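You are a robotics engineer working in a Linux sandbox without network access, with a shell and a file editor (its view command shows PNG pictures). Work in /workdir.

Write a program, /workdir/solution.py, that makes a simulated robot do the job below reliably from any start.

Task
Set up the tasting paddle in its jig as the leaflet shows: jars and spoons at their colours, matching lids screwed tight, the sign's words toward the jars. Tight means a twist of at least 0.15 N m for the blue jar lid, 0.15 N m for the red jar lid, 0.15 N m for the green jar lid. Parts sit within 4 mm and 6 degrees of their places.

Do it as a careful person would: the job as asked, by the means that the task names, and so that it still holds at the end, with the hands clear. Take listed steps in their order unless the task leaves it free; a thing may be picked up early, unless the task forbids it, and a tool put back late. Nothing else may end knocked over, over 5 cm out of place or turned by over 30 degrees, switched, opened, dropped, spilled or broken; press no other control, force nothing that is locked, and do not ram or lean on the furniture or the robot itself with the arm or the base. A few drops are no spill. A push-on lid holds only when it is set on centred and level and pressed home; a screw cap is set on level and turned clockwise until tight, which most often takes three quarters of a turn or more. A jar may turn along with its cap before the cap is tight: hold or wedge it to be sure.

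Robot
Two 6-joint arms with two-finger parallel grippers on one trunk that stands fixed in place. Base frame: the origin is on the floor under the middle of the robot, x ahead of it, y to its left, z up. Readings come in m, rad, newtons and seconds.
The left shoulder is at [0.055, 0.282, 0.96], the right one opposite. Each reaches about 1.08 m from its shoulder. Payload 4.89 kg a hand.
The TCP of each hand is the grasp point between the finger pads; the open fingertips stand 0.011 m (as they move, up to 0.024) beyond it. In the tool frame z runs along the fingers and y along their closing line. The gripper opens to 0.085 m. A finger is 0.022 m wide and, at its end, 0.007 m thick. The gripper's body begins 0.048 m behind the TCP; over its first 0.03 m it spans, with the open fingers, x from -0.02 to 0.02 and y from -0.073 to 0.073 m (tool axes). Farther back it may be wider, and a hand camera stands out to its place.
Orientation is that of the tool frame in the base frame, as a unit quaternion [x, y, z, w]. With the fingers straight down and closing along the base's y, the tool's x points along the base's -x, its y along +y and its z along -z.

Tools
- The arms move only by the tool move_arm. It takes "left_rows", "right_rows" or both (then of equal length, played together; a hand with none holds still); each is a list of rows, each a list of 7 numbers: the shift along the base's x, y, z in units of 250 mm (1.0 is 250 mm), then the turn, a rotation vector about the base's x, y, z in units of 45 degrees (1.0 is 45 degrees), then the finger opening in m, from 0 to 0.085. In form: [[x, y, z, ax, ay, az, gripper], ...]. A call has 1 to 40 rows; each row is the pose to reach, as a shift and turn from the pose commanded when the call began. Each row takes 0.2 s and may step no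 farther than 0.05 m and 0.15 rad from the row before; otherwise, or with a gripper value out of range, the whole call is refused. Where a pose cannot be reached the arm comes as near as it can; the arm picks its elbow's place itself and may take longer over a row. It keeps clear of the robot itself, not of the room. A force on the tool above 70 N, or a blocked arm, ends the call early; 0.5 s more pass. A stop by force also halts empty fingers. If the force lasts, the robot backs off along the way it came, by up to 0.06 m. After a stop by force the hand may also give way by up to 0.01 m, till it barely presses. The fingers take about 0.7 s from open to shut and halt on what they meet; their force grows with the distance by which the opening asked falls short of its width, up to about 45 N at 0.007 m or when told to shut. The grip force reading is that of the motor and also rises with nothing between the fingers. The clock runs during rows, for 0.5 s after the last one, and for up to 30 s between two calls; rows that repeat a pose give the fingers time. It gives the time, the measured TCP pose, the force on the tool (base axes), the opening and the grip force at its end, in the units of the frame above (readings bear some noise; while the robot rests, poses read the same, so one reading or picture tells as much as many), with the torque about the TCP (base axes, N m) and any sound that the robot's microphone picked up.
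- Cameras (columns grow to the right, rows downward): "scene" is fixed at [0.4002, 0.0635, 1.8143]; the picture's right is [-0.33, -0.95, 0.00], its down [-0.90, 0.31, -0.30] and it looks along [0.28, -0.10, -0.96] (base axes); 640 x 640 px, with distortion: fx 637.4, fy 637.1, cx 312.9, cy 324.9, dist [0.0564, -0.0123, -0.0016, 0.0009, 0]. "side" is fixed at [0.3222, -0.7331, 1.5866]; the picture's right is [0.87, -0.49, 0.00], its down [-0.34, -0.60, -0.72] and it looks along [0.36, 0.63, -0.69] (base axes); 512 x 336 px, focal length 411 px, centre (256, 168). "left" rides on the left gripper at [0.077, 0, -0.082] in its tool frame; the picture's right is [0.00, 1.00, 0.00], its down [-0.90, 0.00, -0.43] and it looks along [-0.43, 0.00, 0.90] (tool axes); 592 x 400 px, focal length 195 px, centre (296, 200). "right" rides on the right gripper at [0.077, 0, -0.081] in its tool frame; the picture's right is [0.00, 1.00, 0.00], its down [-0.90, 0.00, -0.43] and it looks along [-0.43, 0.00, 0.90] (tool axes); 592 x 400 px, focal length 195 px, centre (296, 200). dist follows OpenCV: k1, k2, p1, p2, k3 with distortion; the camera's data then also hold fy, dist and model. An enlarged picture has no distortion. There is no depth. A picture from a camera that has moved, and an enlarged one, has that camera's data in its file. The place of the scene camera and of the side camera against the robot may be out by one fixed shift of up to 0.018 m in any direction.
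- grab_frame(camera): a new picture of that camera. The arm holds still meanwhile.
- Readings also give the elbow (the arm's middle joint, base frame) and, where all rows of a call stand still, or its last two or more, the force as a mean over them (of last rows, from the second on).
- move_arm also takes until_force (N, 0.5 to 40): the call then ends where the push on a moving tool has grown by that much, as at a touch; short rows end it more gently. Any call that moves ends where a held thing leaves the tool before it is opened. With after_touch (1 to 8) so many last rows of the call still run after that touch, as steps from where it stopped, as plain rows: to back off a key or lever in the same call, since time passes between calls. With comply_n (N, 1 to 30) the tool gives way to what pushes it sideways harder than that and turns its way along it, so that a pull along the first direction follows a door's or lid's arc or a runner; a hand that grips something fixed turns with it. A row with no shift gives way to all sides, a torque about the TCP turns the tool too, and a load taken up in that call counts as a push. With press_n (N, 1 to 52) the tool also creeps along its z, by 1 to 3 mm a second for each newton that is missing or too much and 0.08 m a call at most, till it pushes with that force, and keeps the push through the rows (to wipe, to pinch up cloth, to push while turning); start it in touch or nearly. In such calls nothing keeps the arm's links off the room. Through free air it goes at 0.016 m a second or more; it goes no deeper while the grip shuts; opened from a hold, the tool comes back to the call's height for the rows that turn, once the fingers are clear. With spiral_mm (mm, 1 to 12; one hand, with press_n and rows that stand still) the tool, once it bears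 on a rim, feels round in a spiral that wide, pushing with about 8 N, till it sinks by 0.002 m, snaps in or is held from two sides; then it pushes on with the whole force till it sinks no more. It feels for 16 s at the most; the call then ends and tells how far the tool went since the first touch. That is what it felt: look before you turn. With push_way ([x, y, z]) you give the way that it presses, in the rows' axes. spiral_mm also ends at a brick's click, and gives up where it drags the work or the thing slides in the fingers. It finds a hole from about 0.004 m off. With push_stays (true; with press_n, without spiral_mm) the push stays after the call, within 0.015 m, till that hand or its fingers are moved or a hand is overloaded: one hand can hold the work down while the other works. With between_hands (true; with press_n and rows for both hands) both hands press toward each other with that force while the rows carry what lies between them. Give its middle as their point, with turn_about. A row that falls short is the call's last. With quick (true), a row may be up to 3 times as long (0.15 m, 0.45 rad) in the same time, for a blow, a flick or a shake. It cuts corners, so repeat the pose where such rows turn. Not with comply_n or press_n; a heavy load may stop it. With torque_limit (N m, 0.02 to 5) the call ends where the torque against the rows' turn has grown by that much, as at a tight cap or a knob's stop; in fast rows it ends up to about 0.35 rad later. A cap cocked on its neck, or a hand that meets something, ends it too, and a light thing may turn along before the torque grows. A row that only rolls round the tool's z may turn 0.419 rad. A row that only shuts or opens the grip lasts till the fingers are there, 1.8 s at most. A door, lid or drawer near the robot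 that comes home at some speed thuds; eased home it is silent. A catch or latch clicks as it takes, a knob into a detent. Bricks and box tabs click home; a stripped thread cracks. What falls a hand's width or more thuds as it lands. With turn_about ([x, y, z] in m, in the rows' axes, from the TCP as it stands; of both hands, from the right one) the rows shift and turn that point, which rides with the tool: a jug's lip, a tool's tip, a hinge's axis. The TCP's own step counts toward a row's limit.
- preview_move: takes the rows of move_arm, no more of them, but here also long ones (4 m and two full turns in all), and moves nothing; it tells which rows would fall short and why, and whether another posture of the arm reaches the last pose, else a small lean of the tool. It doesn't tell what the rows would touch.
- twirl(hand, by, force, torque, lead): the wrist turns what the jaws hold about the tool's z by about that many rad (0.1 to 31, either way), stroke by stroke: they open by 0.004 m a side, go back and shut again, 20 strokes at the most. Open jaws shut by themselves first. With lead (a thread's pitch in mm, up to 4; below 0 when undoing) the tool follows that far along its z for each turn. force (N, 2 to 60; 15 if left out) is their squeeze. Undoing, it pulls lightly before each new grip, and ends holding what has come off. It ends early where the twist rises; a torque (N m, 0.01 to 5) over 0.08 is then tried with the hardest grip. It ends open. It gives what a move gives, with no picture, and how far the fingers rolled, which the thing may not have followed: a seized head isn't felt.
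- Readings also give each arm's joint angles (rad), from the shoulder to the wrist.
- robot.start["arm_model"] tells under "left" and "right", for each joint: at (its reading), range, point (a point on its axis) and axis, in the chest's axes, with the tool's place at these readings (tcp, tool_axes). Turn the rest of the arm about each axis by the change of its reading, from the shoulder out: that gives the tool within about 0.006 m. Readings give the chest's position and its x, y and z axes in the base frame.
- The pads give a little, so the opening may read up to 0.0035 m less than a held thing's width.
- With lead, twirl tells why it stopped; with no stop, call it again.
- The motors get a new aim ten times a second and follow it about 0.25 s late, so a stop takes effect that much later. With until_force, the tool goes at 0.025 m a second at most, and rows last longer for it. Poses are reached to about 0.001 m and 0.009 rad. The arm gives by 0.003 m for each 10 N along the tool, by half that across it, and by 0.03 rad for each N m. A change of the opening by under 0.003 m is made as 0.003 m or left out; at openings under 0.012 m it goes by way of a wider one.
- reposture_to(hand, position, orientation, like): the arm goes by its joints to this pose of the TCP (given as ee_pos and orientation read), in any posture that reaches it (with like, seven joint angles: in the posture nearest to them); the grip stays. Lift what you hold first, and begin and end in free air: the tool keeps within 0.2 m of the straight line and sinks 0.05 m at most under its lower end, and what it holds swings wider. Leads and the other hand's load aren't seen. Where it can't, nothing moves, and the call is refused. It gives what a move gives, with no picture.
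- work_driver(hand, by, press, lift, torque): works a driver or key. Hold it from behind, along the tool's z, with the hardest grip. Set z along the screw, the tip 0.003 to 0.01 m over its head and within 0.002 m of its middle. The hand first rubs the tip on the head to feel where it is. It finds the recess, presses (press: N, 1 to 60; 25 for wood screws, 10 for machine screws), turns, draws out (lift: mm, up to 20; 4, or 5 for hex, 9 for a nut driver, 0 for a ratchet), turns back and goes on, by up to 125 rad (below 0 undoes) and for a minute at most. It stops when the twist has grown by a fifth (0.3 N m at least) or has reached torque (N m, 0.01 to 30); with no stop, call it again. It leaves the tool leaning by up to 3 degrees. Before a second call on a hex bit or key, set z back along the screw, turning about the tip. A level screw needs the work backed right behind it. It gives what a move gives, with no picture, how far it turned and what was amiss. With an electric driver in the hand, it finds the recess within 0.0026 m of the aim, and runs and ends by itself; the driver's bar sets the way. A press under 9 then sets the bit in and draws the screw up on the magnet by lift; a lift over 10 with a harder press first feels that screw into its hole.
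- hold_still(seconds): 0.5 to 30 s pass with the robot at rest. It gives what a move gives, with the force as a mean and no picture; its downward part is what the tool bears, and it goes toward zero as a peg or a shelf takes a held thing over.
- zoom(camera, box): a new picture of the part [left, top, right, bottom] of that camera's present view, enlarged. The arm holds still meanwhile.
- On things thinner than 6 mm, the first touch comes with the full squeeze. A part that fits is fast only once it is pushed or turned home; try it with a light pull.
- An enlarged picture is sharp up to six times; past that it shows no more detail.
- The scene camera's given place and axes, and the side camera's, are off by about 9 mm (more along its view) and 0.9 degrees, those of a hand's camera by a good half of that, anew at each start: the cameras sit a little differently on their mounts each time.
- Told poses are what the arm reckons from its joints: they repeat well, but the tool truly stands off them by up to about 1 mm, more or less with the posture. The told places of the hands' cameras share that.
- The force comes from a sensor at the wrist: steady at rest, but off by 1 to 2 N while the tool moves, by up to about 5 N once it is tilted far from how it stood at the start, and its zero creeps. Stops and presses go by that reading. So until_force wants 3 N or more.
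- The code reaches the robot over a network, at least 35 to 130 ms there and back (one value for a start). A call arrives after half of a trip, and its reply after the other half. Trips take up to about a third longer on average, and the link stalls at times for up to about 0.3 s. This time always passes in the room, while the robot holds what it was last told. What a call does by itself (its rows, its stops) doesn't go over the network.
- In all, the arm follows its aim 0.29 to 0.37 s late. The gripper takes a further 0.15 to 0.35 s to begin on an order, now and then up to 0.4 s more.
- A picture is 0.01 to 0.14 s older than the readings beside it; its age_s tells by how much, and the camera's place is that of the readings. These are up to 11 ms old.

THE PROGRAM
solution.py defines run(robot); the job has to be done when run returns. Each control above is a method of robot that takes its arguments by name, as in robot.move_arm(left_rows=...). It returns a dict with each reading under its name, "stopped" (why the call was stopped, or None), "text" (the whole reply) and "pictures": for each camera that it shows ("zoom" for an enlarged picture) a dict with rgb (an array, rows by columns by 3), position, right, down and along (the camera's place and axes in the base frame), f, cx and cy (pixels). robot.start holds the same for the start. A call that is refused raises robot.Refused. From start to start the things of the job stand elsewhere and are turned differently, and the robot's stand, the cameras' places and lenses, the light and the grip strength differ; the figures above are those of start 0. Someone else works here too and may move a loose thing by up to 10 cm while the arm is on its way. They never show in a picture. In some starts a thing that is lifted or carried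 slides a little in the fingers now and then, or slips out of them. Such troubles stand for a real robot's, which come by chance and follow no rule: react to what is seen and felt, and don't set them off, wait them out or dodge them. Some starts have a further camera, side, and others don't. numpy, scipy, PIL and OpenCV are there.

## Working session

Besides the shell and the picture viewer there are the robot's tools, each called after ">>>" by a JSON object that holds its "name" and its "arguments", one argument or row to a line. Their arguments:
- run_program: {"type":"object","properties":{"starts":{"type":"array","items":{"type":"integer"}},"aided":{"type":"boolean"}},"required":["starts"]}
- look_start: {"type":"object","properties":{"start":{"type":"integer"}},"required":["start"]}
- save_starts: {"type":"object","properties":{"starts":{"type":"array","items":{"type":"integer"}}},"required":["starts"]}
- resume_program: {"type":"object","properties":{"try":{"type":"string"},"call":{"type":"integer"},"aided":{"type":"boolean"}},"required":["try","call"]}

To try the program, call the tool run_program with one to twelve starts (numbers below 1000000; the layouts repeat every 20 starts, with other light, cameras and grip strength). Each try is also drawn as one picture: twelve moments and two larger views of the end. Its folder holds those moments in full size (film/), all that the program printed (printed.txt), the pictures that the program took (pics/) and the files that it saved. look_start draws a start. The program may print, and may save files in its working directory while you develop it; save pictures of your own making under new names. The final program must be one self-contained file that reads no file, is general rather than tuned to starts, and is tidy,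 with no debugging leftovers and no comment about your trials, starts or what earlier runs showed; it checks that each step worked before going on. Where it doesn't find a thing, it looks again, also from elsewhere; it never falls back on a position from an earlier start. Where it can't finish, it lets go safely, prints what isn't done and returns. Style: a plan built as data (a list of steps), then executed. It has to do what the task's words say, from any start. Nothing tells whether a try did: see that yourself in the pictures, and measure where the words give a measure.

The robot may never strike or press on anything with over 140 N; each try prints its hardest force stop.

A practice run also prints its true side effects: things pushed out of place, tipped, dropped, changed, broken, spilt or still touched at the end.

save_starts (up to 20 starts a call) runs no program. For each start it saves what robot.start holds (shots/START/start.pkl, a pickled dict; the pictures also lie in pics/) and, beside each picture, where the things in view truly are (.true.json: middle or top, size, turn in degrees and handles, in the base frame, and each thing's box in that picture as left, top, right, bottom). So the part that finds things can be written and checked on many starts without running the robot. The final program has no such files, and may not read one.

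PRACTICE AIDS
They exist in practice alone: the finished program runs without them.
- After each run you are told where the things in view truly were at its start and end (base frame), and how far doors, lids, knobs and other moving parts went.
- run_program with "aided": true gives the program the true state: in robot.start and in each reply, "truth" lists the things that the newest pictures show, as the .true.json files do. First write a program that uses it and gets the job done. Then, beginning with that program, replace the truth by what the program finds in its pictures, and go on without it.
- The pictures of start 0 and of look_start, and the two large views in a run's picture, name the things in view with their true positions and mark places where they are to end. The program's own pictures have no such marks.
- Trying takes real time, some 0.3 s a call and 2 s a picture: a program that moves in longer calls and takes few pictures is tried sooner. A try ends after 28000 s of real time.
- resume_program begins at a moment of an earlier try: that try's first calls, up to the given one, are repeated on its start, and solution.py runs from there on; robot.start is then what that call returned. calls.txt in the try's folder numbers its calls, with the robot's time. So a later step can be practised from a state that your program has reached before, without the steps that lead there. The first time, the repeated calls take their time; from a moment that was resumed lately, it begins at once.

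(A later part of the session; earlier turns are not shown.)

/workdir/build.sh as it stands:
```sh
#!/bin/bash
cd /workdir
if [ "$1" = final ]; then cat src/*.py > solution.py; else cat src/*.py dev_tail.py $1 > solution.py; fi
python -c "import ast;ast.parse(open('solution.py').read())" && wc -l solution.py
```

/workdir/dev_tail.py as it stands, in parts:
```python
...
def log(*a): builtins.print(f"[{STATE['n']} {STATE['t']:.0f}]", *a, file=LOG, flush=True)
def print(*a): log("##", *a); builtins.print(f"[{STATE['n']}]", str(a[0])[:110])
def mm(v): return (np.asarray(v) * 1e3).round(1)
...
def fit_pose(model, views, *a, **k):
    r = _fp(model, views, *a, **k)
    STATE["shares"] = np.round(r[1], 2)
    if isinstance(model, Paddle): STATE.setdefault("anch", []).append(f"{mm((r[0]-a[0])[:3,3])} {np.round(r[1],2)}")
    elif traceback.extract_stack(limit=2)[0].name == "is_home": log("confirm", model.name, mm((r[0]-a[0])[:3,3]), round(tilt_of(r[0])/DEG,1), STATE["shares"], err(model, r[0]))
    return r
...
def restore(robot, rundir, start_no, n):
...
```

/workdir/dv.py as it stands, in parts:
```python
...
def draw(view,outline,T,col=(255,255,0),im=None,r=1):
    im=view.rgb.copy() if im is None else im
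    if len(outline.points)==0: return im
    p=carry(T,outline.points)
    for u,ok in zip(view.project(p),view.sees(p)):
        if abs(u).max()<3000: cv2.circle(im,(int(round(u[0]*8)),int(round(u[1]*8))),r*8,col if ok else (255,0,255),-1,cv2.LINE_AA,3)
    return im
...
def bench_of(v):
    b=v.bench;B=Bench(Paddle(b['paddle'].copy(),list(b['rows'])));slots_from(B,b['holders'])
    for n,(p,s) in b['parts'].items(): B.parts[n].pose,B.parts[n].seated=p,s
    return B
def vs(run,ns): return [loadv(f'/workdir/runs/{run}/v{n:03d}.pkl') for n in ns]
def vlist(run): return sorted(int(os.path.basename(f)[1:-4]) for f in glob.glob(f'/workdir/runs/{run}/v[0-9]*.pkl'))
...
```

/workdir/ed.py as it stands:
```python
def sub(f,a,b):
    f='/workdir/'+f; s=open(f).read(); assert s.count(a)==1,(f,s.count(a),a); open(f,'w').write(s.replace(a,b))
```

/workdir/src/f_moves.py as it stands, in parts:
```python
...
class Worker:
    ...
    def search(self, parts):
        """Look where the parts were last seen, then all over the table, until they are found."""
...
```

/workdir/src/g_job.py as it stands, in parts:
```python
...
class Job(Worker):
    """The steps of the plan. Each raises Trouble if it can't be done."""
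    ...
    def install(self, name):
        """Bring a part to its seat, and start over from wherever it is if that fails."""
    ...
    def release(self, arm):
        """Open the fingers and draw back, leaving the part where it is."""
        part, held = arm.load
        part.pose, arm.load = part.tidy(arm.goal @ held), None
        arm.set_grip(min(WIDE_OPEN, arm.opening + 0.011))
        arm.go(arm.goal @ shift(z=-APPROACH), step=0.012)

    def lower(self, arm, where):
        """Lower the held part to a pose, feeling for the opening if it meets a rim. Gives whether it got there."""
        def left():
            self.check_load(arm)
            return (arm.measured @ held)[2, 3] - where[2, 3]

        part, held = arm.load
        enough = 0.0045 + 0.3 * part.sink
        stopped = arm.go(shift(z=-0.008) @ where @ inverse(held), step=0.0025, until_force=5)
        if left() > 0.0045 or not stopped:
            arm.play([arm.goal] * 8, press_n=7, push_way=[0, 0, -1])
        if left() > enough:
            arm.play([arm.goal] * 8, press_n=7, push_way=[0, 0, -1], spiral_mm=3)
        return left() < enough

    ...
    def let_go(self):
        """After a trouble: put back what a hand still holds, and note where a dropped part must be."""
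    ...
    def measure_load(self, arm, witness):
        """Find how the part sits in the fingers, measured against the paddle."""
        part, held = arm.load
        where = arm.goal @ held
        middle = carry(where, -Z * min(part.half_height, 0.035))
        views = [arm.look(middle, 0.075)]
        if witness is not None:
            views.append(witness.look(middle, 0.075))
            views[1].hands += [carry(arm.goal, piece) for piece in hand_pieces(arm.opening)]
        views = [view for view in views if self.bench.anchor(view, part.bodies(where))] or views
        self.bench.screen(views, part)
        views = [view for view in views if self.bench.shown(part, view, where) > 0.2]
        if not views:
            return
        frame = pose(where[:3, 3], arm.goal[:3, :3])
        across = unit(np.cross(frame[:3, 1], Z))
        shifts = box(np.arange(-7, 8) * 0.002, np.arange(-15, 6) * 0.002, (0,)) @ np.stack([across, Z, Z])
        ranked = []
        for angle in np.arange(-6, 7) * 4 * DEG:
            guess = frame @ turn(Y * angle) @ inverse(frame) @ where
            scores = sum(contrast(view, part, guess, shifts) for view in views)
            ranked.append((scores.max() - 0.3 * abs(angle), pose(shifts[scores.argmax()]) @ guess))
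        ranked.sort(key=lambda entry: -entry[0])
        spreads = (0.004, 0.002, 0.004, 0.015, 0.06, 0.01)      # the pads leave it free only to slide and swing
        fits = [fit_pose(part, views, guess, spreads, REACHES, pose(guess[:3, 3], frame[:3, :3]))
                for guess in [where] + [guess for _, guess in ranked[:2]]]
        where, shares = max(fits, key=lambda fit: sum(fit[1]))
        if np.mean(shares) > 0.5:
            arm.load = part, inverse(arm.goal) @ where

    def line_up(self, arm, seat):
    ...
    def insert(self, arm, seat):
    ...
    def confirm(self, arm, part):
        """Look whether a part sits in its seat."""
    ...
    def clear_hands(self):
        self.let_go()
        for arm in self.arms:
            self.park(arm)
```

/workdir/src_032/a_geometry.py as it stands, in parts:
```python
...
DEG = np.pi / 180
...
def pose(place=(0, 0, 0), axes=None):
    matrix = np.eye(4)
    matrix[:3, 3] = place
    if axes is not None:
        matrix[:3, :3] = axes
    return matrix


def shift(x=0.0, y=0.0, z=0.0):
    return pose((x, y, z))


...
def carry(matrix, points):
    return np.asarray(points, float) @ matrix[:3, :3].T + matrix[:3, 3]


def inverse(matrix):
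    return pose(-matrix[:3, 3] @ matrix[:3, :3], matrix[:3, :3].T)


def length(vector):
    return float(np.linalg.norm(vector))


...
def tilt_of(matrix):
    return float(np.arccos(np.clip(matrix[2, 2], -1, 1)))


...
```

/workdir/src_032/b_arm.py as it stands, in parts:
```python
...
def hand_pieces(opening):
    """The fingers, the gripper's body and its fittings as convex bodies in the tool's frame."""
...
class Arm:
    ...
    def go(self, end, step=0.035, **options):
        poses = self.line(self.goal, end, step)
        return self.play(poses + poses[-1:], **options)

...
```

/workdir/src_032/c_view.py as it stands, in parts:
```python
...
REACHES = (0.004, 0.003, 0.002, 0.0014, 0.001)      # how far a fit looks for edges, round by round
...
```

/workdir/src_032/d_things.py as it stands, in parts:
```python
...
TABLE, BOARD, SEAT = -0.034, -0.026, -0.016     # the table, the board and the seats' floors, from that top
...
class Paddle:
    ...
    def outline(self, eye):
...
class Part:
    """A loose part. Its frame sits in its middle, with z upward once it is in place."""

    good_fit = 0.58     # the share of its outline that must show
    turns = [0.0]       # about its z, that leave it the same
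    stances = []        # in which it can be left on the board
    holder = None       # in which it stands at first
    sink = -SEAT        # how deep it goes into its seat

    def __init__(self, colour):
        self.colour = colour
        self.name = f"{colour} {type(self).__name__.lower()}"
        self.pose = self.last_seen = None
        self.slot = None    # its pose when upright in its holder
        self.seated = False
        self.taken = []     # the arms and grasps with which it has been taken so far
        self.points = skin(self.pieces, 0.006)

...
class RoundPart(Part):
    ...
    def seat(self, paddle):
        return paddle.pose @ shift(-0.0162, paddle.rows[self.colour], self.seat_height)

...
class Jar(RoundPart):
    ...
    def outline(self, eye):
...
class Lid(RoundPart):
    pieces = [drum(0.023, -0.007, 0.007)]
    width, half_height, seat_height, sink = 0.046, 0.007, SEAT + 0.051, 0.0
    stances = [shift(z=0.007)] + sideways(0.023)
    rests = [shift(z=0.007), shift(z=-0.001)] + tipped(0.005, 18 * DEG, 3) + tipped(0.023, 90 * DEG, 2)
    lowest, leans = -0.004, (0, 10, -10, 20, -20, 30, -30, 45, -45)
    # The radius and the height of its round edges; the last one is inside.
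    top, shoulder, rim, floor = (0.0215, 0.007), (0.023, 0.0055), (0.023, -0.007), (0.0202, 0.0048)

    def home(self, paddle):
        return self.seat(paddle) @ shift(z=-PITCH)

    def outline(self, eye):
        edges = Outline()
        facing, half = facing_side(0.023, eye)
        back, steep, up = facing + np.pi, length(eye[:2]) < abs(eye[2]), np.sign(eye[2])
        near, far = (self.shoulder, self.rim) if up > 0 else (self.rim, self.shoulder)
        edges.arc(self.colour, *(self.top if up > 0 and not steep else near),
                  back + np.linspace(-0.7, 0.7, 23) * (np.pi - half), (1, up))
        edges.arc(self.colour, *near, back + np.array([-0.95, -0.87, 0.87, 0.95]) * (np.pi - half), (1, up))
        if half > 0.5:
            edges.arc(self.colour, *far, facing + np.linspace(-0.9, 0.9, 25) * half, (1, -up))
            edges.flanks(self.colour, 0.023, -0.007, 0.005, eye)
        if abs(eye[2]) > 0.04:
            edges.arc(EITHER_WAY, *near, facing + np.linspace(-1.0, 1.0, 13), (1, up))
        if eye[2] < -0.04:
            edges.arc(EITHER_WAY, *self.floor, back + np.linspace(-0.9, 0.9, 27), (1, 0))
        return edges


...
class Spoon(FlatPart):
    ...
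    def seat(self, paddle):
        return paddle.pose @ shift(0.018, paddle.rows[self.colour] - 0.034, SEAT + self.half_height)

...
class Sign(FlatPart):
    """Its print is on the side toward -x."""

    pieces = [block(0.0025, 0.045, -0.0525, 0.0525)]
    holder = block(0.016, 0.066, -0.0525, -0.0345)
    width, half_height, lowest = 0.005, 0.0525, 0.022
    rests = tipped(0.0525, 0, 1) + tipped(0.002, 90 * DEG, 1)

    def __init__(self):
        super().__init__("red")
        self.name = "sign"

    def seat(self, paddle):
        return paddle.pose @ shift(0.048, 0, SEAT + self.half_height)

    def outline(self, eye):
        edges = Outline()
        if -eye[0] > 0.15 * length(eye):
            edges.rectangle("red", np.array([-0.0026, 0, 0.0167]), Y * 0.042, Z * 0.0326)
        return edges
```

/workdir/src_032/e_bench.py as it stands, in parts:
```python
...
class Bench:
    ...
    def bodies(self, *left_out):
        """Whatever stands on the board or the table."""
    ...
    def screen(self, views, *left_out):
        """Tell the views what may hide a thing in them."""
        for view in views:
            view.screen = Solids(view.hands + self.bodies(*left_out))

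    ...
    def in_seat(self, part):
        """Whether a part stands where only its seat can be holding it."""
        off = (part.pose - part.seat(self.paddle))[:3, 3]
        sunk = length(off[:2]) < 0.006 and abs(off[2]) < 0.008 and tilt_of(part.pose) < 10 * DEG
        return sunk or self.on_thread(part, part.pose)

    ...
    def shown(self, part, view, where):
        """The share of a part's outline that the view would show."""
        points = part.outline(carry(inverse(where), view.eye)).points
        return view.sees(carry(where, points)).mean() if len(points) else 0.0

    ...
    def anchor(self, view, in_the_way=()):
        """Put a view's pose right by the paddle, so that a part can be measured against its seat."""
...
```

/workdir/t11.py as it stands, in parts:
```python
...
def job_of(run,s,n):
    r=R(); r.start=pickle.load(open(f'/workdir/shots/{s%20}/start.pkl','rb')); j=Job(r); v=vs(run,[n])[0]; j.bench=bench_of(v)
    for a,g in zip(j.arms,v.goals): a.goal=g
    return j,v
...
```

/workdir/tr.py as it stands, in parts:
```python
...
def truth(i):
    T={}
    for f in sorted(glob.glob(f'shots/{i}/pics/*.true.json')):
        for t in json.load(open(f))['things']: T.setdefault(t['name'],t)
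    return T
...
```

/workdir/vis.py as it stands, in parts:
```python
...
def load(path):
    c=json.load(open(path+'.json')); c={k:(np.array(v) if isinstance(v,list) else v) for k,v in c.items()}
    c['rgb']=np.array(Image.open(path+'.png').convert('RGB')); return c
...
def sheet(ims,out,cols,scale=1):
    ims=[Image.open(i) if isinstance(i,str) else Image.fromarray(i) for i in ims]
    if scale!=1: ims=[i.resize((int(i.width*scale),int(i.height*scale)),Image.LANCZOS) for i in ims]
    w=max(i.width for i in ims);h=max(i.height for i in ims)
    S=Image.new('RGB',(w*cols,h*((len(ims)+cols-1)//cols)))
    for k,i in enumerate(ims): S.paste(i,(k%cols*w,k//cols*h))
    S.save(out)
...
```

```bash
cd /workdir && for r in 030_start2007 033_start7 033_start1002 033_start16 033_start3; do echo "== $r"; grep -A22 -m1 "route sign" runs/$r/log.txt | grep -E "route|held|lowered|spiral|SHORT|anchor|preview|confirm sign" | cut -c1-190 | head -9; done; echo; grep -A24 "route blue spoon" runs/033_start3/log.txt | grep -v follow | cut -c1-190 | head -22; grep -A24 "route blue spoon" runs/033_start7/log.txt | grep -v follow| cut -c1-190 | head -22
```

```text
== 030_start2007
[456 1000] route sign left no 16 lean 40 pick yaw 89 place yaw 90 open 0.023 direct
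[469 1029]     anchor 468 ['[0.1 1.9 0.2] [0.8]', '[2.8 2.5 5.8] [0.81]']
[469 1029]     anchor 469 ['[-0.   0.8 -0.1] [0.89]', '[-0.   0.8 -0.1] [0.91]']
[469 1029]   held sign shift [ 1.5 -0.4  0.3] rot [-0.1  0.1  0. ] [0.909 0.023 0.841] err [ 0.6 -1.8 -0.1] tilt 0.1/0 [1.]
[473 1041]   lowered True [-0.1  0.1  0.1] [-2.6 -1.3  2.4]
[482 1062]     anchor 479 ['[-0.5  1.8  0.5] [0.55]', '[-0.9  3.   1.3] [0.55]']
[482 1062]     anchor 482 ['[-0.6  1.5  0.8] [0.38]', '[-0.6  1.5  0.9] [0.38]']
[482 1062] confirm sign [-1.1  0.5  0.9] 0.3 [1. 1.] [0.907 0.025 0.811] err [-1. -1.  1.] tilt 0.3/0
[488 1071]     anchor 485 ['[ 0.9  0.6 -1. ] [0.85]', '[ 1.1  0.5 -1.2] [0.86]']
== 033_start7
[459 1027] route sign left no 12 lean 30 pick yaw 89 place yaw 90 open 0.023 direct
[472 1055]     anchor 471 ['[ 2.   1.6 -0.8] [0.77]', '[3.4 2.  2.2] [0.84]']
[472 1055]     anchor 472 ['[ 0.5 -0.6  0. ] [0.96]', '[ 0.9 -0.6 -0.3] [0.96]']
[472 1055]   held sign shift [0.4 0.9 1.6] rot [ 0.1  0.7 -0.1] [0.904 0.025 0.84 ] err [-0.3  0.3 -1.5] tilt 0.7/1 [0.98]
[478 1085]   ! move_arm {'press_n': 7, 'push_way': [0, 0, -1], 'spiral_mm': 3}   ['the left tool went since the first touch: [0.0025, -0.0007, -0.0059]']
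[478 1085]   lowered True [2.7 0.5 8.4] [-0.4 -0.8  7. ]
[487 1105]     anchor 484 ['[-0.1 -0.5 -0.1] [0.89]', '[-0.1 -0.5 -0.2] [0.89]']
[487 1105]     anchor 487 ['[ 0.4  0.3 -0.3] [0.85]', '[ 0.5  0.3 -0.4] [0.85]']
[487 1105] confirm sign [ 0.2 -1.7  1.5] 2.5 [0.19 0.14] [0.909 0.027 0.812] err [ 1.6  0.7 -5.8] tilt 2.5/11
== 033_start1002
[484 1055] route sign left no 1 lean 0 pick yaw -90 place yaw -90 open 0.023 direct
[497 1084]     anchor 496 ['[3.  1.2 2.7] [0.81]', '[3.1 1.4 3. ] [0.79]']
[497 1084]     anchor 497 ['[ 0.9 -0.2 -0.5] [0.94]', '[ 2.8  0.2 -1.9] [0.97]']
[497 1084]   held sign shift [-0.1 -1.6  7.4] rot [ 0.2  0.2 -0. ] [0.853 0.127 0.833] err [-2.   0.7 -0.8] tilt 0.3/1 [1.]
[500 1086]     anchor 499 ['[2.9 1.  2.2] [0.82]', '[3.  1.2 2.6] [0.79]']
[500 1086]     anchor 500 ['[ 0.8 -0.2 -0.4] [0.87]', '[ 2.9  0.2 -2. ] [0.97]']
[500 1086]   held sign shift [ 0.6 -0.7 -0.2] rot [0.1 0.2 0. ] [0.854 0.127 0.841] err [-2.1  0.4 -0.3] tilt 0.2/1 [1.]
[505 1099]   lowered True [0.5 1.  4.7] [ 0.7 -0.3  0.6]
[513 1112]     anchor 510 ['[-0.1 -0.2  0.1] [0.94]', '[-0.1 -0.2  0.1] [0.94]']
== 033_start16
[429 921] route sign left no 4 lean 10 pick yaw 90 place yaw 90 open 0.023 direct
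[442 947]     anchor 441 ['[0.1 2.1 1.3] [0.77]', '[0.8 1.8 2.5] [0.86]']
[442 947]     anchor 442 ['[ 0.3  0.7 -0.1] [0.87]', '[ 0.6  0.7 -0.3] [0.87]']
[442 947]   held sign shift [1.  0.3 6.3] rot [-0.7  0.6 -0.1] [0.857 0.023 0.835] err [ 0.3 -0.6 -0.5] tilt 0.9/0 [0.99]
[445 949]     anchor 444 ['[-0.6  2.4  1. ] [0.94]', '[-0.5  2.5  1. ] [0.94]']
[445 949]     anchor 445 ['[ 0.2  0.6 -0.1] [1.]', '[ 0.5  0.6 -0.3] [1.]']
[445 949]   held sign shift [-0.6 -0.2  0.4] rot [-0.  -0.1 -0. ] [0.858 0.026 0.84 ] err [-0.2 -1.  -1. ] tilt 0.1/0 [0.96]
[449 961]   lowered True [ 0.1 -0.2 -0.4] [-0.6 -1.5  0.8]
[457 977]     anchor 454 ['[-0.8  2.3 -0.3] [0.57]', '[-1.   2.7 -0. ] [0.54]']
== 033_start3
[460 979] route sign left no 0 lean 0 pick yaw 90 place yaw 90 open 0.023 direct
[473 1005]     anchor 472 ['[-1.   1.1  0.5] [0.89]', '[-1.   1.1  0.5] [0.9]']
[473 1005]     anchor 473 ['[ 0.2  1.3 -0.2] [0.96]', '[ 0.4  1.4 -0.4] [0.97]']
[473 1005]   held sign shift [ 1.1 -0.7 -0.3] rot [-0.1  0.   0.1] [0.859 0.073 0.842] err [ 1.  -2.   0.6] tilt 0.1/0 [1.]
[477 1017]   lowered True [ 0.4 -0.2 -0. ] [-0.5 -0.1  1.5]
[485 1033]     anchor 482 ['[-0.9  1.  -0.1] [0.59]', '[-1.   1.2  0.1] [0.58]']
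[485 1033]     anchor 485 ['[-0.4  1.5 -0.8] [0.64]', '[-0.1  2.2 -1.5] [0.61]']
[485 1033] confirm sign [0.2 0.2 0.1] 0.2 [1. 1.] [0.859 0.074 0.811] err [ 0.5 -1.7  1.4] tilt 0.2/0
[491 1042]     anchor 488 ['[ 0.1  0.1 -1.2] [0.84]', '[ 0.3  0.  -1.5] [0.83]']

[357 770] route blue spoon right no 13 lean 30 pick yaw -89 place yaw -90 open 0.024 direct
[361 780]   last look [1.]
[364 787]   lifted [-1.2  0.  31. ]
[364 787]   near blue spoon [  52.7 -318.1   55.1]
[368 800]   witness left [0.6207 0.1757 1.0115] -15
[370 800]     anchor 369 ['[-1.   1.6  0.4] [0.91]', '[-1.   1.7  0.4] [0.93]']
[370 800]     anchor 370 ['[-0.3  0.6  0. ] [0.92]', '[-0.3  0.6  0. ] [0.92]']
[370 800]   held blue spoon shift [ 2.  -1.8 -9.8] rot [0.5 2.  0.1] [0.827 0.115 0.848] err [-1.2 -2.9 11.9] tilt 2.1/0 [0.55 0.57]
[373 802]     anchor 372 ['[-0.7  1.7  0.4] [0.87]', '[-0.7  1.8  0.4] [0.89]']
[373 802]     anchor 373 ['[-0.3  0.6  0. ] [0.92]', '[-0.3  0.6  0.1] [0.92]']
[373 802]   held blue spoon shift [-1.2  0.3  1.5] rot [-0.1 -0.3 -0. ] [0.829 0.118 0.836] err [-1.1 -3.1 10.4] tilt 0.3/2 [0.75 0.37]
[377 810]   ! move_arm {'until_force': 5} stopped in row 7 (right hand): the force on the tool changed by as much as   
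[378 813]   ! move_arm {'press_n': 7, 'push_way': [0, 0, -1]}   
[379 820]   ! move_arm {'press_n': 7, 'push_way': [0, 0, -1], 'spiral_mm': 3} stopped in row 8 (right hand): it sank and bears again, or is held from two  ['the right tool went since the fir
[379 820]   lowered True [-3.3 -1.6  9.3] [-0.3  1.2  2. ]
[388 839]     anchor 385 ['[-1.3  1.7 -0.2] [0.83]', '[-1.3  1.7 -0.2] [0.83]']
[388 839]     anchor 388 ['[-0.5  1.6 -0.9] [0.82]', '[-0.6  1.7 -0.8] [0.84]']
[388 839] confirm blue spoon [ 0.1 -0.   0.8] 0.0 [0.96 0.92] [0.829 0.118 0.809] err [ 1.6 -1.8  2.1] tilt 0.0/0
[394 848]   at red spoon [ 0.863 -0.124  0.798] err [ 0.2 -0.   1.5] tilt 2.5/3
[394 848] route red spoon right no 2 lean 10 pick yaw 89 place yaw 90 open 0.024 direct
[398 859]   last look [1.]
[401 866]   lifted [-1.4 -0.1 31. ]
[359 812] route blue spoon right no 17 lean 40 pick yaw -88 place yaw -90 open 0.024 direct
[363 822]   last look [0.72]
[366 830]   lifted [-1.3 -0.1 31. ]
[366 830]   near blue spoon [  51.1 -320.8   54.7]
[370 842]   witness left [0.6656 0.1247 1.0108] -15
[372 842]     anchor 371 ['[ 1.8 -0.5 -0.6] [0.95]', '[ 1.8 -0.5 -0.6] [0.94]']
[372 842]     anchor 372 ['[4.1 1.9 1. ] [0.86]', '[4.4 1.9 0.7] [0.91]']
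[372 842]   held blue spoon shift [-5.2 -4.   4.9] rot [ 0.   1.8 -0. ] [0.87  0.069 0.831] err [-3.7 -0.6 -6.4] tilt 1.8/0 [0.   0.67]
[375 845]     anchor 374 ['[ 1.9 -0.2 -0.1] [0.86]', '[ 2.  -0.2 -0. ] [0.86]']
[375 845]     anchor 375 ['[4.1 1.9 1. ] [0.84]', '[4.4 1.8 0.8] [0.9]']
[375 845]   held blue spoon shift [ 0.7 -0.1 -1.2] rot [-0.1 -0.6 -0.1] [0.874 0.07  0.839] err [-4.8 -1.  -4.9] tilt 0.6/2 [1.  0.5]
[379 856]   ! move_arm {'until_force': 5} stopped in row 14 (right hand): the force on the tool changed by as much as  
[380 858]   ! move_arm {'press_n': 7, 'push_way': [0, 0, -1]}   
[380 858]   lowered True [-0.8  0.3  3.9] [-0.2 -1.1  1.3]
[389 880]     anchor 386 ['[ 0.7 -0.9 -0.3] [0.82]', '[ 0.8 -0.9 -0.3] [0.82]']
[389 880]     anchor 389 ['[ 1.7 -0.8 -1.5] [0.82]', '[ 2.1 -1.3 -2. ] [0.8]']
[389 880] confirm blue spoon [0.5 0.5 0.7] 0.1 [1.   0.92] [0.875 0.071 0.808] err [-2.2  0.7  1.4] tilt 0.1/0
[395 889]   at red spoon [ 0.911 -0.174  0.798] err [-2.2 -0.3  0.6] tilt 2.4/3
[395 889] route red spoon right no 9 lean 20 pick yaw -90 place yaw -90 open 0.024 direct
[399 899]   last look [1.]
[402 907]   lifted [-1.3  0.1 31. ]
[402 907]   near red spoon [  51.5 -200.7   54.4]
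```

```bash
cd /workdir && python - <<'EOF'
import glob,re,collections
S=collections.defaultdict(list)
for d in sorted(glob.glob('/workdir/runs/029_start*')+glob.glob('/workdir/runs/03[03]_start*')+glob.glob('/workdir/runs/018_start*')):
    part=None;sp=False
    for l in open(d+'/log.txt'):
        m=re.search(r'route (\w+ (?:jar|lid|spoon)|sign) .* lean (\d+)',l)
        if m: part=m[1].split()[-1]; lean=m[2]; sp=False
        if 'spiral_mm' in l: sp=l.split('touch:')[-1].strip()
        m=re.search(r'lowered (\w+) \[([^\]]*)\]',l)
        if m:
            v=[float(x) for x in m[2].split()]; S[part].append(v[2])
            if sp or abs(v[2])>4: print(d[14:],part,'lean',lean,m[1],v,sp)
            sp=False
import numpy as np
for k,v in S.items(): print(k,len(v),np.percentile(v,[0,5,50,95,100]))
EOF
```

```text
018_start20 jar lean 0 True [-0.9, -0.5, 1.2] [-0.0005, 0.0001, -0.0137]']
018_start22 jar lean 0 True [-0.6, -0.4, 0.1] [0.0002, -0.0001, -0.0145]']
018_start22 lid lean 0 False [-1.1, 0.7, 4.6] [-0.0011, 0.0007, -0.0005]']
018_start22 lid lean 0 False [1.7, 1.9, 4.8] [0.0009, 0.0018, -0.0008]']
018_start22 lid lean 0 True [0.8, 1.8, 3.9] [0.0005, 0.0018, -0.0006]']
018_start23 jar lean 0 True [-0.4, 0.4, 8.0] False
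018_start23 spoon lean 30 True [0.4, -2.6, 1.1] [0.0003, -0.0025, -0.0009]']
018_start24 jar lean 0 True [0.0, -0.2, 0.0] [0.0006, -0.0002, -0.0142]']
018_start24 jar lean 0 True [-0.5, 0.5, 0.1] [0.0, 0.0003, -0.0139]']
018_start27 jar lean 0 True [-0.1, 0.1, 0.6] [0.0006, 0.0003, -0.0141]']
018_start27 jar lean 0 True [-0.7, -0.3, 0.3] [0.0004, 0.0, -0.0141]']
018_start27 spoon lean 40 True [-0.8, 2.3, 2.4] [-0.0006, 0.0026, -0.0165]']
018_start36 jar lean 0 True [0.6, 0.1, 0.7] [0.0009, 0.0004, -0.0001]']
018_start36 jar lean 0 True [0.1, 0.3, 0.9] [0.0006, -0.0001, -0.014]']
018_start36 jar lean 0 True [-0.2, -1.2, 2.7] [-0.0003, 0.0001, -0.0116]']
018_start38 jar lean 0 True [-0.7, 0.2, 6.1] False
018_start39 jar lean 10 True [-0.3, -0.3, 0.1] [-0.0001, 0.0002, -0.0141]']
029_start1002 sign lean 0 True [-0.9, 0.0, -1.9] [-0.0028, 0.0012, -0.0158]']
029_start2009 jar lean 0 True [0.6, 0.3, -0.8] [0.0007, 0.0004, -0.0141]']
029_start2010 jar lean 0 True [-0.0, -0.4, 0.4] [0.0003, -0.0001, -0.0145]']
029_start2015 sign lean 0 True [0.1, 0.8, -0.2] [0.0, 0.0007, -0.0003]']
029_start2019 jar lean 0 True [0.0, -0.5, 0.8] [0.0001, 0.0002, -0.0142]']
029_start2028 jar lean 0 True [-2.5, 0.4, 1.2] [-0.0025, 0.0003, 0.0002]']
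029_start2028 jar lean 0 True [0.0, -0.6, 0.5] [0.0004, -0.0004, -0.0139]']
029_start2028 lid lean 0 True [0.3, 0.0, 4.1] False
029_start2028 lid lean 45 False [-2.6, 0.7, 13.5] [-0.0031, -0.0004, -0.001]']
030_start2003 jar lean 0 True [-0.9, -0.5, -0.1] [0.0, -0.0004, -0.0143]']
030_start2003 spoon lean 30 True [-1.1, 1.5, 3.8] [-0.0017, 0.001, -0.0159]']
030_start2006 jar lean 0 True [-0.7, -0.2, 0.6] [0.0006, 0.0, -0.0141]']
030_start2006 jar lean 0 True [0.0, 0.2, 6.2] False
030_start2007 jar lean 0 True [-0.4, -0.3, 0.5] [0.0005, 0.0002, -0.0143]']
030_start2014 spoon lean 0 True [0.1, -0.3, 4.1] False
030_start2016 jar lean 0 True [-0.5, 0.3, 0.4] [0.0001, 0.0002, -0.0001]']
030_start2017 jar lean 0 True [0.3, 0.4, 0.6] [0.0006, 0.0002, -0.0141]']
030_start2018 jar lean 0 True [-1.6, -0.1, 0.3] [-0.0012, 0.0001, -0.0003]']
030_start2025 jar lean 0 True [-1.0, -1.2, 0.0] [-0.0012, -0.0001, -0.0003]']
030_start2032 jar lean 0 True [-0.2, 0.3, 5.7] False
030_start2032 jar lean 0 True [-0.4, -0.6, 4.1] False
033_start1002 spoon lean 40 True [3.7, -0.9, 0.4] [0.0022, -0.0012, -0.016]']
033_start1002 sign lean 0 True [0.5, 1.0, 4.7] False
033_start2033 jar lean 0 True [0.3, -0.1, 0.3] [0.0005, -0.0001, -0.0142]']
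033_start3 spoon lean 30 True [-3.3, -1.6, 9.3] [-0.0032, -0.0005, -0.0162]']
033_start4 jar lean 0 True [0.2, -0.5, 0.4] [0.0006, -0.0007, -0.014]']
033_start4 jar lean 0 True [-0.3, 0.3, 0.4] [0.0003, 0.0006, -0.0142]']
033_start4013 jar lean 0 True [-1.6, 0.1, 0.2] [-0.0014, 0.0005, 0.0]']
033_start7 lid lean 0 True [-0.5, -0.3, 4.3] False
033_start7 sign lean 30 True [2.7, 0.5, 8.4] [0.0025, -0.0007, -0.0059]']
jar 144 [-0.8 -0.1  0.4  2.7  8. ]
lid 157 [-1.9  -1.4  -0.6   3.14 13.5 ]
spoon 144 [-0.2  0.3  0.9  1.7  9.3]
sign 49 [-1.9  -0.9  -0.1   2.26  8.4 ]
```

```bash
cd /workdir && cat > t44.py <<'EOF'
from dv import *
ims=[]
for run,ns,name in (('033_start3',(369,370),'blue spoon'),('033_start7',(371,372),'blue spoon')):
    V=vs(run,ns); B=bench_of(V[0]); part=B.parts[name]
    i=int(V[0].side=='right'); where=V[0].goals[i]@V[0].loads[i][1]
    V[1].hands+=[carry(V[0].goals[i],p) for p in hand_pieces(V[0].opens[i])]
    for v in V: B.anchor(v,part.bodies(where))
    B.screen(V,part)
    frame=pose(where[:3,3],V[0].goals[i][:3,:3]); spreads=(0.004,0.002,0.004,0.015,0.06,0.01)
    w,sh=fit_pose(part,V,where,spreads,REACHES,frame); print(run,(w-where)[:3,3]*1e3,sh,[B.shown(part,v,where) for v in V],(where[:3,3]-V[0].truth['blue tasting spoon']['centre'])*1e3)
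    for v in V:
        ims.append(draw(v,part.outline(carry(inverse(where),v.eye)),where))
sheet(ims,'tmp/a.png',2,1.0)
EOF
python t44.py
```

```text
033_start3 [-1.6979 -1.1803  1.0105] [np.float64(0.41379310344827586), np.float64(0.6727272727272727)] [np.float64(0.4423076923076923), np.float64(0.6477272727272727)] [0.5299 0.2328 2.3128]
033_start7 [-0.0842 -0.2603 -0.7518] [np.float64(0.0), np.float64(0.6842105263157895)] [np.float64(1.0), np.float64(0.6363636363636364)] [0.2807 0.2252 0.7086]
```

View /workdir/tmp/a.png

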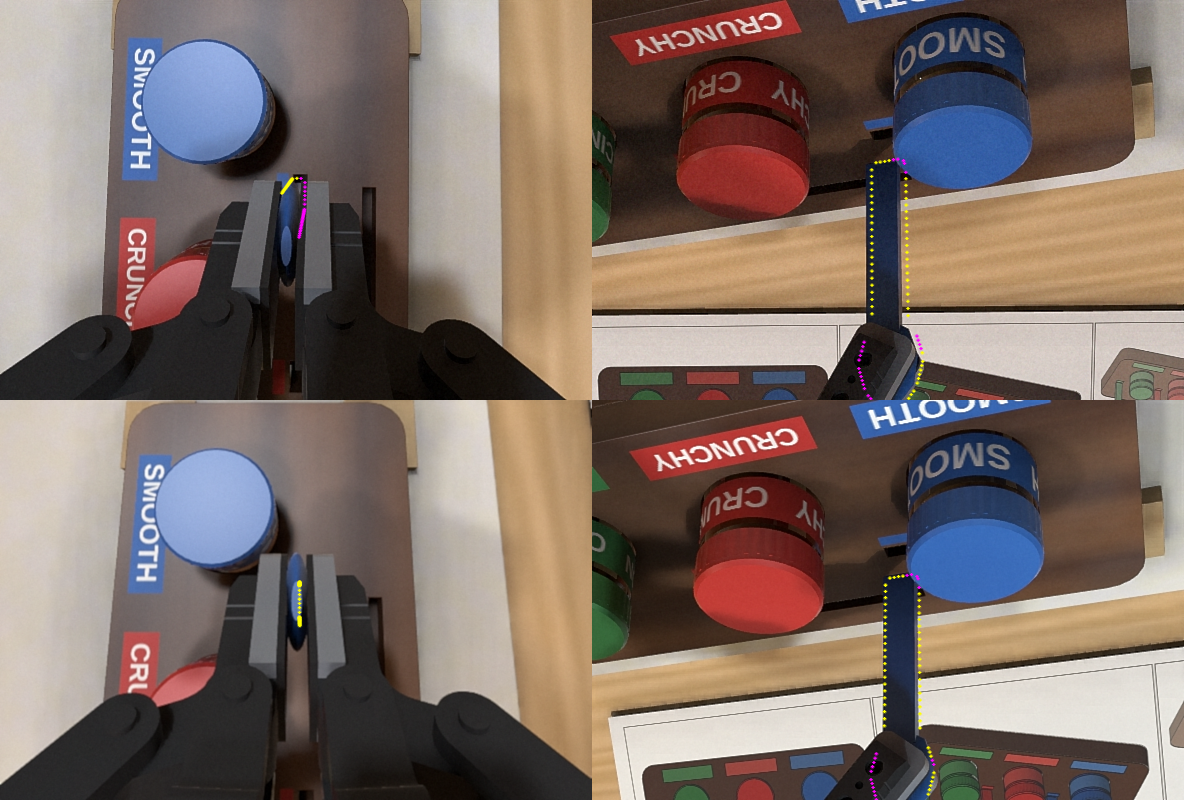

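```bash
cd /workdir && python - <<'EOF'
from ed import sub
sub('src/g_job.py','''        where, shares = max(fits, key=lambda fit: sum(fit[1]))
        if np.mean(shares) > 0.5:
            arm.load = part, inverse(arm.goal) @ where
''','''        slides = [(each - where)[:3, 3] for each, _ in fits]    # a long one is unlikely, above all upward
        merits = [sum(fit[1]) - 6 * length(slide) - 20 * max(0, slide[2]) for fit, slide in zip(fits, slides)]
        where, shares = fits[int(np.argmax(merits))]
        if np.mean(shares) > 0.5:
            arm.load = part, inverse(arm.goal) @ where
''')
sub('src/g_job.py','''        enough = 0.0045 + 0.3 * part.sink
''','')
sub('src/g_job.py','''        if left() > enough:''','''        if left() > part.slack:''')
sub('src/g_job.py','''        return left() < enough''','''        return left() < part.slack''')
sub('src/d_things.py','''    sink = -SEAT        # how deep it goes into its seat
''','''    sink = -SEAT        # how deep it goes into its seat
    slack = 0.0093      # how far above its seat it may seem to stop, and yet be past the rim
''')
sub('src/d_things.py','''    width, half_height, seat_height, sink = 0.046, 0.007, SEAT + 0.051, 0.0
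''','''    width, half_height, seat_height, sink, slack = 0.046, 0.007, SEAT + 0.051, 0.0, 0.0045
''')
sub('src/d_things.py','''    width, half_height, lowest = 0.005, 0.0525, 0.022
''','''    width, half_height, lowest = 0.005, 0.0525, 0.022
    slack = 0.006       # it can tip in with one corner while the other rests on the rim
''')
sub('src/e_bench.py','''        sunk = length(off[:2]) < 0.006 and abs(off[2]) < 0.008 and tilt_of(part.pose) < 10 * DEG
''','''        high, tilt = (0.008, 10 * DEG) if isinstance(part, RoundPart) else (0.004, 6 * DEG)
        sunk = length(off[:2]) < 0.006 and -0.008 < off[2] < high and tilt_of(part.pose) < tilt
''')
EOF
cat > t45.py <<'EOF'
from t11 import *
from multiprocessing import Pool
import re
TN = {'jar': '%s sample jar', 'lid': '%s jar lid', 'spoon': '%s tasting spoon'}
def one(run):
    s=int(run.split('start')[1]); ns=vlist(run); out=[]
    logged={int(l[1:].split()[0]):l for l in open(f'runs/{run}/log.txt') if '  held ' in l}
    for n in logged:
        if n-1 not in ns or n not in ns: continue
        V=vs(run,[n-1,n]); i=int(V[0].side=='right')
        if V[0].loads[i] is None: continue
        j,_=job_of(run,s,n-1); arm,wit=j.arms[i],j.arms[1-i]; name,held=V[0].loads[i]; part=j.bench.parts[name]
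        arm.reading=dict(arm.reading); arm.reading[arm.side+'_opening']=V[0].opens[i]
        arm.load=part,held; arm.look=lambda *a: V[0]; wit.look=lambda *a: V[1]
        j.measure_load(arm,wit)
        t=V[1].truth['tasting sign' if name=='sign' else TN[name.split()[1]]%part.colour]['centre']
        new=((arm.goal@arm.load[1])[:3,3]-t)*1e3; old=np.array([float(x) for x in re.search(r'err \[([^\]]*)\]',logged[n])[1].split()])
        out.append((run,n,name,old,new,(arm.goal@arm.load[1]-arm.goal@held)[:3,3]*1e3))
    return out
if __name__=='__main__':
    runs=[os.path.basename(d) for p in ('029','030','033') for d in sorted(glob.glob(f'runs/{p}_start*'))]
    with Pool(2) as p: res=[r for o in p.imap(one,runs) for r in o]
    print(len(res))
    for r in res:
        if length(r[3]-r[4])>1.2 or length(r[4])>4.5 or length(r[5])>6: print(r[0],r[1],r[2],'old',r[3],'new',r[4].round(1),'slide',r[5].round(1))
    for k in (3,4): print(np.percentile([length(r[k]) for r in res],[50,90,99,100]).round(1))
EOF
time python t45.py
```

```text
384
029_start1002 200 green jar old [-0.4 -1.   0.8] new [-0.4 -1.   0.8] slide [-1.3 -3.2 -5.6]
029_start2001 150 green jar old [-1.   0.1 -0.2] new [-1.   0.1 -0.2] slide [-7.6  0.4 -7. ]
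029_start2008 155 green jar old [0.5 0.  1.4] new [0.5 0.  1.4] slide [ -1.    0.5 -12.2]
030_start2007 98 blue jar old [-0.4  0.6  0.4] new [-0.4  0.6  0.4] slide [ -0.2   0.1 -16.2]
033_start1002 497 sign old [-2.   0.7 -0.8] new [-2.   0.7 -0.8] slide [-1.6 -0.1 -7.4]
033_start16 442 sign old [ 0.3 -0.6 -0.5] new [ 0.3 -0.6 -0.5] slide [-0.3 -2.1 -6. ]
033_start2033 117 red jar old [-1.  -0.3  0.4] new [-1.  -0.3  0.4] slide [  0.3   0.1 -11.8]
033_start3 370 blue spoon old [-1.2 -2.9 11.9] new [-1.2 -1.   3.4] slide [-1.7 -1.2  1.1]
033_start3 373 blue spoon old [-1.1 -3.1 10.4] new [-1.1 -3.1 10.4] slide [ 0.3 -0.3 -1.9]
033_start7 372 blue spoon old [-3.7 -0.6 -6.4] new [-3.7 -0.6 -6.4] slide [-4.  -0.9 -7.1]
033_start7 375 blue spoon old [-4.8 -1.  -4.9] new [-4.8 -1.  -6. ] slide [-0.1 -0.3  0.3]
[ 1.5  2.6  4.5 12.3]
[ 1.5  2.6  3.8 10.9]
real	3m1.593s
user	5m13.831s
sys	0m6.861s
```

```bash
cd /workdir && cat > x3.py <<'EOF'

# ---- experiment: aim the first insertion off
OFF = [shift(y=0.0035)]
_low = Job.lower
def _lower(s, arm, where):
    if OFF:
        off = OFF.pop(); arm.go(off @ arm.goal); r = _low(s, arm, off @ where); builtins.print("first lower", r, mm((arm.measured @ arm.load[1] - where)[:3, 3])); return r
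    return _low(s, arm, where)
Job.lower = _lower
def run(robot):
    job = restore(robot, RUN, NO, N)
    arm = next(a for a in job.arms if a.load); part = arm.load[0]
    for p in job.bench.parts.values(): p.seated = p is not part
    arm.origin = part.slot
    try:
        try:
            job.insert(arm, part.seat(job.bench.paddle)); job.release(arm); job.confirm(arm, part)
        except Trouble as e:
            print("trouble", e); job.let_go()
        job.install(part.name); job.clear_hands(); print("done")
    except Exception: log(traceback.format_exc()); builtins.print(traceback.format_exc()[-500:])
RUN, NO, N = "033_start7", 7, 472
EOF
./build.sh x3.py
```

```text
1846 solution.py
```

>>> {"name": "resume_program", "arguments": {
  "try": "033_start7",
  "call": 472,
  "aided": true
}}

```text
start 7: the program ran to its end; ended at 1141 s after 38 calls; force stops 0; side effects: none; picture: runs/034_start7/film.png
truly, at the start (base frame, m): blue sample jar middle [0.792, 0.261, 0.773], turned -174.0 degrees; blue tasting spoon middle [0.913, -0.295, 0.798], turned -90.0 degrees; red sample jar middle [0.79, 0.406, 0.769], turned 4.0 degrees; red tasting spoon middle [0.913, -0.175, 0.798], turned -90.0 degrees; green sample jar middle [0.7, 0.249, 0.773], turned 0.0 degrees; green tasting spoon middle [0.913, -0.235, 0.798], turned -90.0 degrees; tasting sign middle [0.933, 0.285, 0.8], turned -90.0 degrees; blue jar lid middle [0.673, -0.194, 0.755], turned 0.0 degrees; red jar lid middle [0.837, -0.318, 0.755], turned -155.0 degrees; green jar lid middle [0.835, -0.201, 0.755], turned -143.0 degrees; tasting board middle [0.825, 0.025, 0.752], turned -90.0 degrees; walnut paddle middle [0.86, 0.025, 0.761], turned -90.0 degrees
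truly, at the end (base frame, m): blue sample jar middle [0.843, 0.105, 0.783], turned 122.0 degrees; blue tasting spoon middle [0.877, 0.07, 0.807], turned -92.0 degrees; red sample jar middle [0.843, 0.027, 0.783], turned -40.0 degrees; red tasting spoon middle [0.88, -0.008, 0.807], turned -90.0 degrees; green sample jar middle [0.843, -0.051, 0.783], turned -76.0 degrees; green tasting spoon middle [0.879, -0.086, 0.807], turned -90.0 degrees; tasting sign middle [0.907, 0.026, 0.81], turned -90.0 degrees; blue jar lid middle [0.843, 0.105, 0.805], turned -62.0 degrees; red jar lid middle [0.843, 0.027, 0.805], turned 135.0 degrees; green jar lid middle [0.843, -0.051, 0.805], turned 155.0 degrees
first lower False [2.  4.3 8.4]
[510] done
```

```bash
cd /workdir && grep -v -E "anchor|follow" runs/034_start7/log.txt | cut -c1-200; sed -i 's/^RUN, NO, N = .*/RUN, NO, N = "033_start3", 3, 473/; s/shift(y=0.0035)/shift(y=-0.003)/' x3.py && ./build.sh x3.py
```

```text
[476 1059]   witness right [ 0.6971 -0.028   1.0124] 15
[478 1059]   held sign shift [0.  1.5 1.8] rot [-0.2  0.1 -0.1] [0.903 0.026 0.839] err [-0.9  0.5 -0.8] tilt 0.3/0 [1.]
[483 1071]   ! move_arm {'until_force': 5} stopped in row 12 (left hand): the force on the tool changed by as much as   
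[484 1073]   ! move_arm {'press_n': 7, 'push_way': [0, 0, -1]}   
[485 1090]   ! move_arm {'press_n': 7, 'push_way': [0, 0, -1], 'spiral_mm': 3}   ['the left tool went since the first touch: [0.0018, 0.0004, -0.006]']
[485 1090]   lowered False [2.  0.8 8.4] [-1.2 -3.8  8.3]
[490 1099]   witness right [ 0.6971 -0.028   1.0124] 15
[492 1099]   held sign shift [-1.9 -0.  -3.4] rot [-0.2 -6.9 -0. ] [0.905 0.03  0.843] err [-1.4  0.8 -0.3] tilt 6.9/7 [0.98]
[495 1102]   held sign shift [-0.1  0.2 -0.4] rot [0.  0.1 0.1] [0.904 0.027 0.841] err [-0.6  0.8 -1. ] tilt 0.1/0 [0.98]
[499 1114]   ! move_arm {'until_force': 5} stopped in row 19 (left hand): the force on the tool changed by as much as   
[499 1114]   lowered True [ 1.   0.1 -0.8] [ 1.4 -1.9  1.7]
[508 1134] confirm sign [-0.2 -0.2  0.3] 0.1 [1. 1.] [0.908 0.028 0.811] err [1.2 2.2 1. ] tilt 0.1/0
[510 1141] ## done
1846 solution.py
```

>>> {"name": "resume_program", "arguments": {
  "try": "033_start3",
  "call": 473,
  "aided": true
}}

```text
start 3: the program ran to its end; ended at 1086 s after 37 calls; force stops 0; side effects: none; picture: runs/035_start3/film.png
truly, at the start (base frame, m): blue sample jar middle [0.773, 0.308, 0.773], turned -179.0 degrees; blue tasting spoon middle [0.863, -0.245, 0.798], turned -90.0 degrees; red sample jar middle [0.725, 0.375, 0.773], turned 33.0 degrees; red tasting spoon middle [0.863, -0.125, 0.798], turned -90.0 degrees; green sample jar middle [0.63, 0.228, 0.773], turned 113.0 degrees; green tasting spoon middle [0.863, -0.185, 0.798], turned -90.0 degrees; tasting sign middle [0.883, 0.335, 0.8], turned -90.0 degrees; blue jar lid middle [0.688, -0.052, 0.755], turned 75.0 degrees; red jar lid middle [0.707, -0.233, 0.755], turned -80.0 degrees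; green jar lid middle [0.77, -0.135, 0.755], turned -90.0 degrees; tasting board middle [0.775, 0.075, 0.752], turned -90.0 degrees; walnut paddle middle [0.81, 0.075, 0.761], turned -90.0 degrees
truly, at the end (base frame, m): blue sample jar middle [0.793, 0.154, 0.783], turned 114.0 degrees; blue tasting spoon middle [0.827, 0.12, 0.807], turned -90.0 degrees; red sample jar middle [0.793, 0.077, 0.783], turned -31.0 degrees; red tasting spoon middle [0.827, 0.042, 0.807], turned -90.0 degrees; green sample jar middle [0.792, -0.001, 0.783], turned 56.0 degrees; green tasting spoon middle [0.827, -0.036, 0.807], turned -90.0 degrees; tasting sign middle [0.856, 0.076, 0.81], turned -90.0 degrees; blue jar lid middle [0.793, 0.154, 0.805], turned 9.0 degrees; red jar lid middle [0.793, 0.077, 0.805], turned -144.0 degrees; green jar lid middle [0.792, -0.001, 0.805], turned -146.0 degrees; orange t-shirt middle [0.765, -0.628, 0.768], its own corners (two of the hem, then the upper outer ends) [[0.767, -0.584, 0.742], [0.755, -0.654, 0.741], [0.831, -0.605, 0.751], [0.795, -0.554, 0.741]], the middle of its top edge [0.799, -0.572, 0.754], 19% lying open
first lower False [-2.1 -1.8  8.1]
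[510] done
```

```bash
cd /workdir && grep -E "calib|follow" runs/033_start7/log.txt | cut -c1-150; grep -E "anchor|follow" runs/034_start7/log.txt | cut -c1-150; python - <<'EOF'
from dv import *
for n in (477,478,491,492,494,495,504):
    try: v=vs('034_start7',[n])[0]
    except Exception as e: continue
    B=bench_of(v); print(n,v.side,'paddle',B.paddle.pose[:3,3],'seat',B.parts['sign'].seat(B.paddle)[:3,3],'goal',v.goals[0][:3,3],'truth',v.truth['tasting sign']['centre'], v.truth.get('walnut paddle',{}).get('centre'))
EOF
```

```text
[26 42] calib left [0.8608 0.0267 0.7752] -0.06 [ 2.2 -2.9 10.6] [1.0429 1.0078 0.9479]
[43 77] calib right [0.8585 0.0247 0.7734] 0.36 [-0.3 -8.2 -6. ] [1.0543 1.     0.9471]
[94 217]     follow [1.2 0.7 0.7] [0.85] [0.8596 0.0257 0.7743]
[127 284]     follow [1.2 0.6 1. ] [0.85] [0.8596 0.0257 0.7743]
[160 347]     follow [1.1 0.8 1.7] [0.77] [0.8596 0.0257 0.7743]
[217 483]     follow [0.8 1.3 0.7] [0.81] [0.8596 0.0257 0.7743]
[301 678]     follow [0.6 1.8 1. ] [0.83] [0.8596 0.0257 0.7743]
[353 802]     follow [ 1.3 -0.2 -1.7] [0.87] [0.8566 0.0261 0.7742]
[389 880]     follow [ 2.1 -1.3 -2. ] [0.8] [0.8566 0.0261 0.7742]
[420 946]     follow [ 0.9 -0.5 -1.1] [0.84] [0.8566 0.0261 0.7742]
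[451 1012]     follow [ 0.8 -0.5 -1.9] [1.] [0.8566 0.0261 0.7742]
[487 1105]     follow [ 0.5  0.3 -0.4] [0.85] [0.8604 0.0284 0.7742]
[493 1116]     follow [ 0.4 -0.4  0. ] [0.67] [0.8604 0.0284 0.7742]
[543 1216]     follow [ 0.5  0.3 -0.7] [0.84] [0.8604 0.0284 0.7742]
[549 1225]     follow [-0.1 -0.1  1. ] [0.76] [0.8604 0.0284 0.7742]
[478 1059]     anchor 477 ['[ 2.1  1.6 -0.9] [0.74]', '[4.8 2.  4.6] [0.88]']
[478 1059]     anchor 478 ['[ 0.7 -0.3 -0. ] [0.96]', '[ 1.2 -0.3 -0.4] [0.96]']
[492 1099]     anchor 491 ['[ 1.9  1.9 -1.2] [0.73]', '[3.5 2.3 2.2] [0.63]']
[492 1099]     anchor 492 ['[ 0.6 -0.5 -0. ] [0.94]', '[ 1.1 -0.5 -0.4] [0.94]']
[495 1102]     anchor 494 ['[ 2.   1.6 -1.1] [0.75]', '[3.4 2.1 1.8] [0.81]']
[495 1102]     anchor 495 ['[ 0.5 -0.5  0.1] [0.98]', '[ 1.  -0.4 -0.3] [0.97]']
[508 1134]     anchor 505 ['[-0.1 -0.7 -0. ] [0.9]', '[-0.  -0.7 -0.1] [0.9]']
[508 1134]     anchor 508 ['[ 0.3  0.2 -0.3] [0.86]', '[ 0.3  0.2 -0.4] [0.86]']
[508 1134]     follow [ 0.3  0.2 -0.4] [0.86] [0.8604 0.0285 0.7742]
477 left paddle [0.8566 0.0261 0.7742] seat [0.9046 0.0264 0.8107] goal [0.9045 0.0344 0.8889] truth [0.904, 0.025, 0.84] [0.859, 0.026, 0.761]
478 right paddle [0.8566 0.0261 0.7742] seat [0.9046 0.0264 0.8107] goal [0.9045 0.0344 0.8889] truth [0.904, 0.025, 0.84] [0.859, 0.026, 0.761]
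491 left paddle [0.8566 0.0261 0.7742] seat [0.9046 0.0264 0.8107] goal [0.9059 0.0352 0.8904] truth [0.906, 0.029, 0.843] [0.859, 0.026, 0.761]
492 right paddle [0.8566 0.0261 0.7742] seat [0.9046 0.0264 0.8107] goal [0.9059 0.0352 0.8904] truth [0.906, 0.029, 0.843] [0.859, 0.026, 0.761]
494 left paddle [0.8566 0.0261 0.7742] seat [0.9046 0.0264 0.8107] goal [0.9057 0.0376 0.8874] truth [0.905, 0.026, 0.842] [0.859, 0.026, 0.761]
495 right paddle [0.8566 0.0261 0.7742] seat [0.9046 0.0264 0.8107] goal [0.9057 0.0376 0.8874] truth [0.905, 0.026, 0.842] [0.859, 0.026, 0.761]
```

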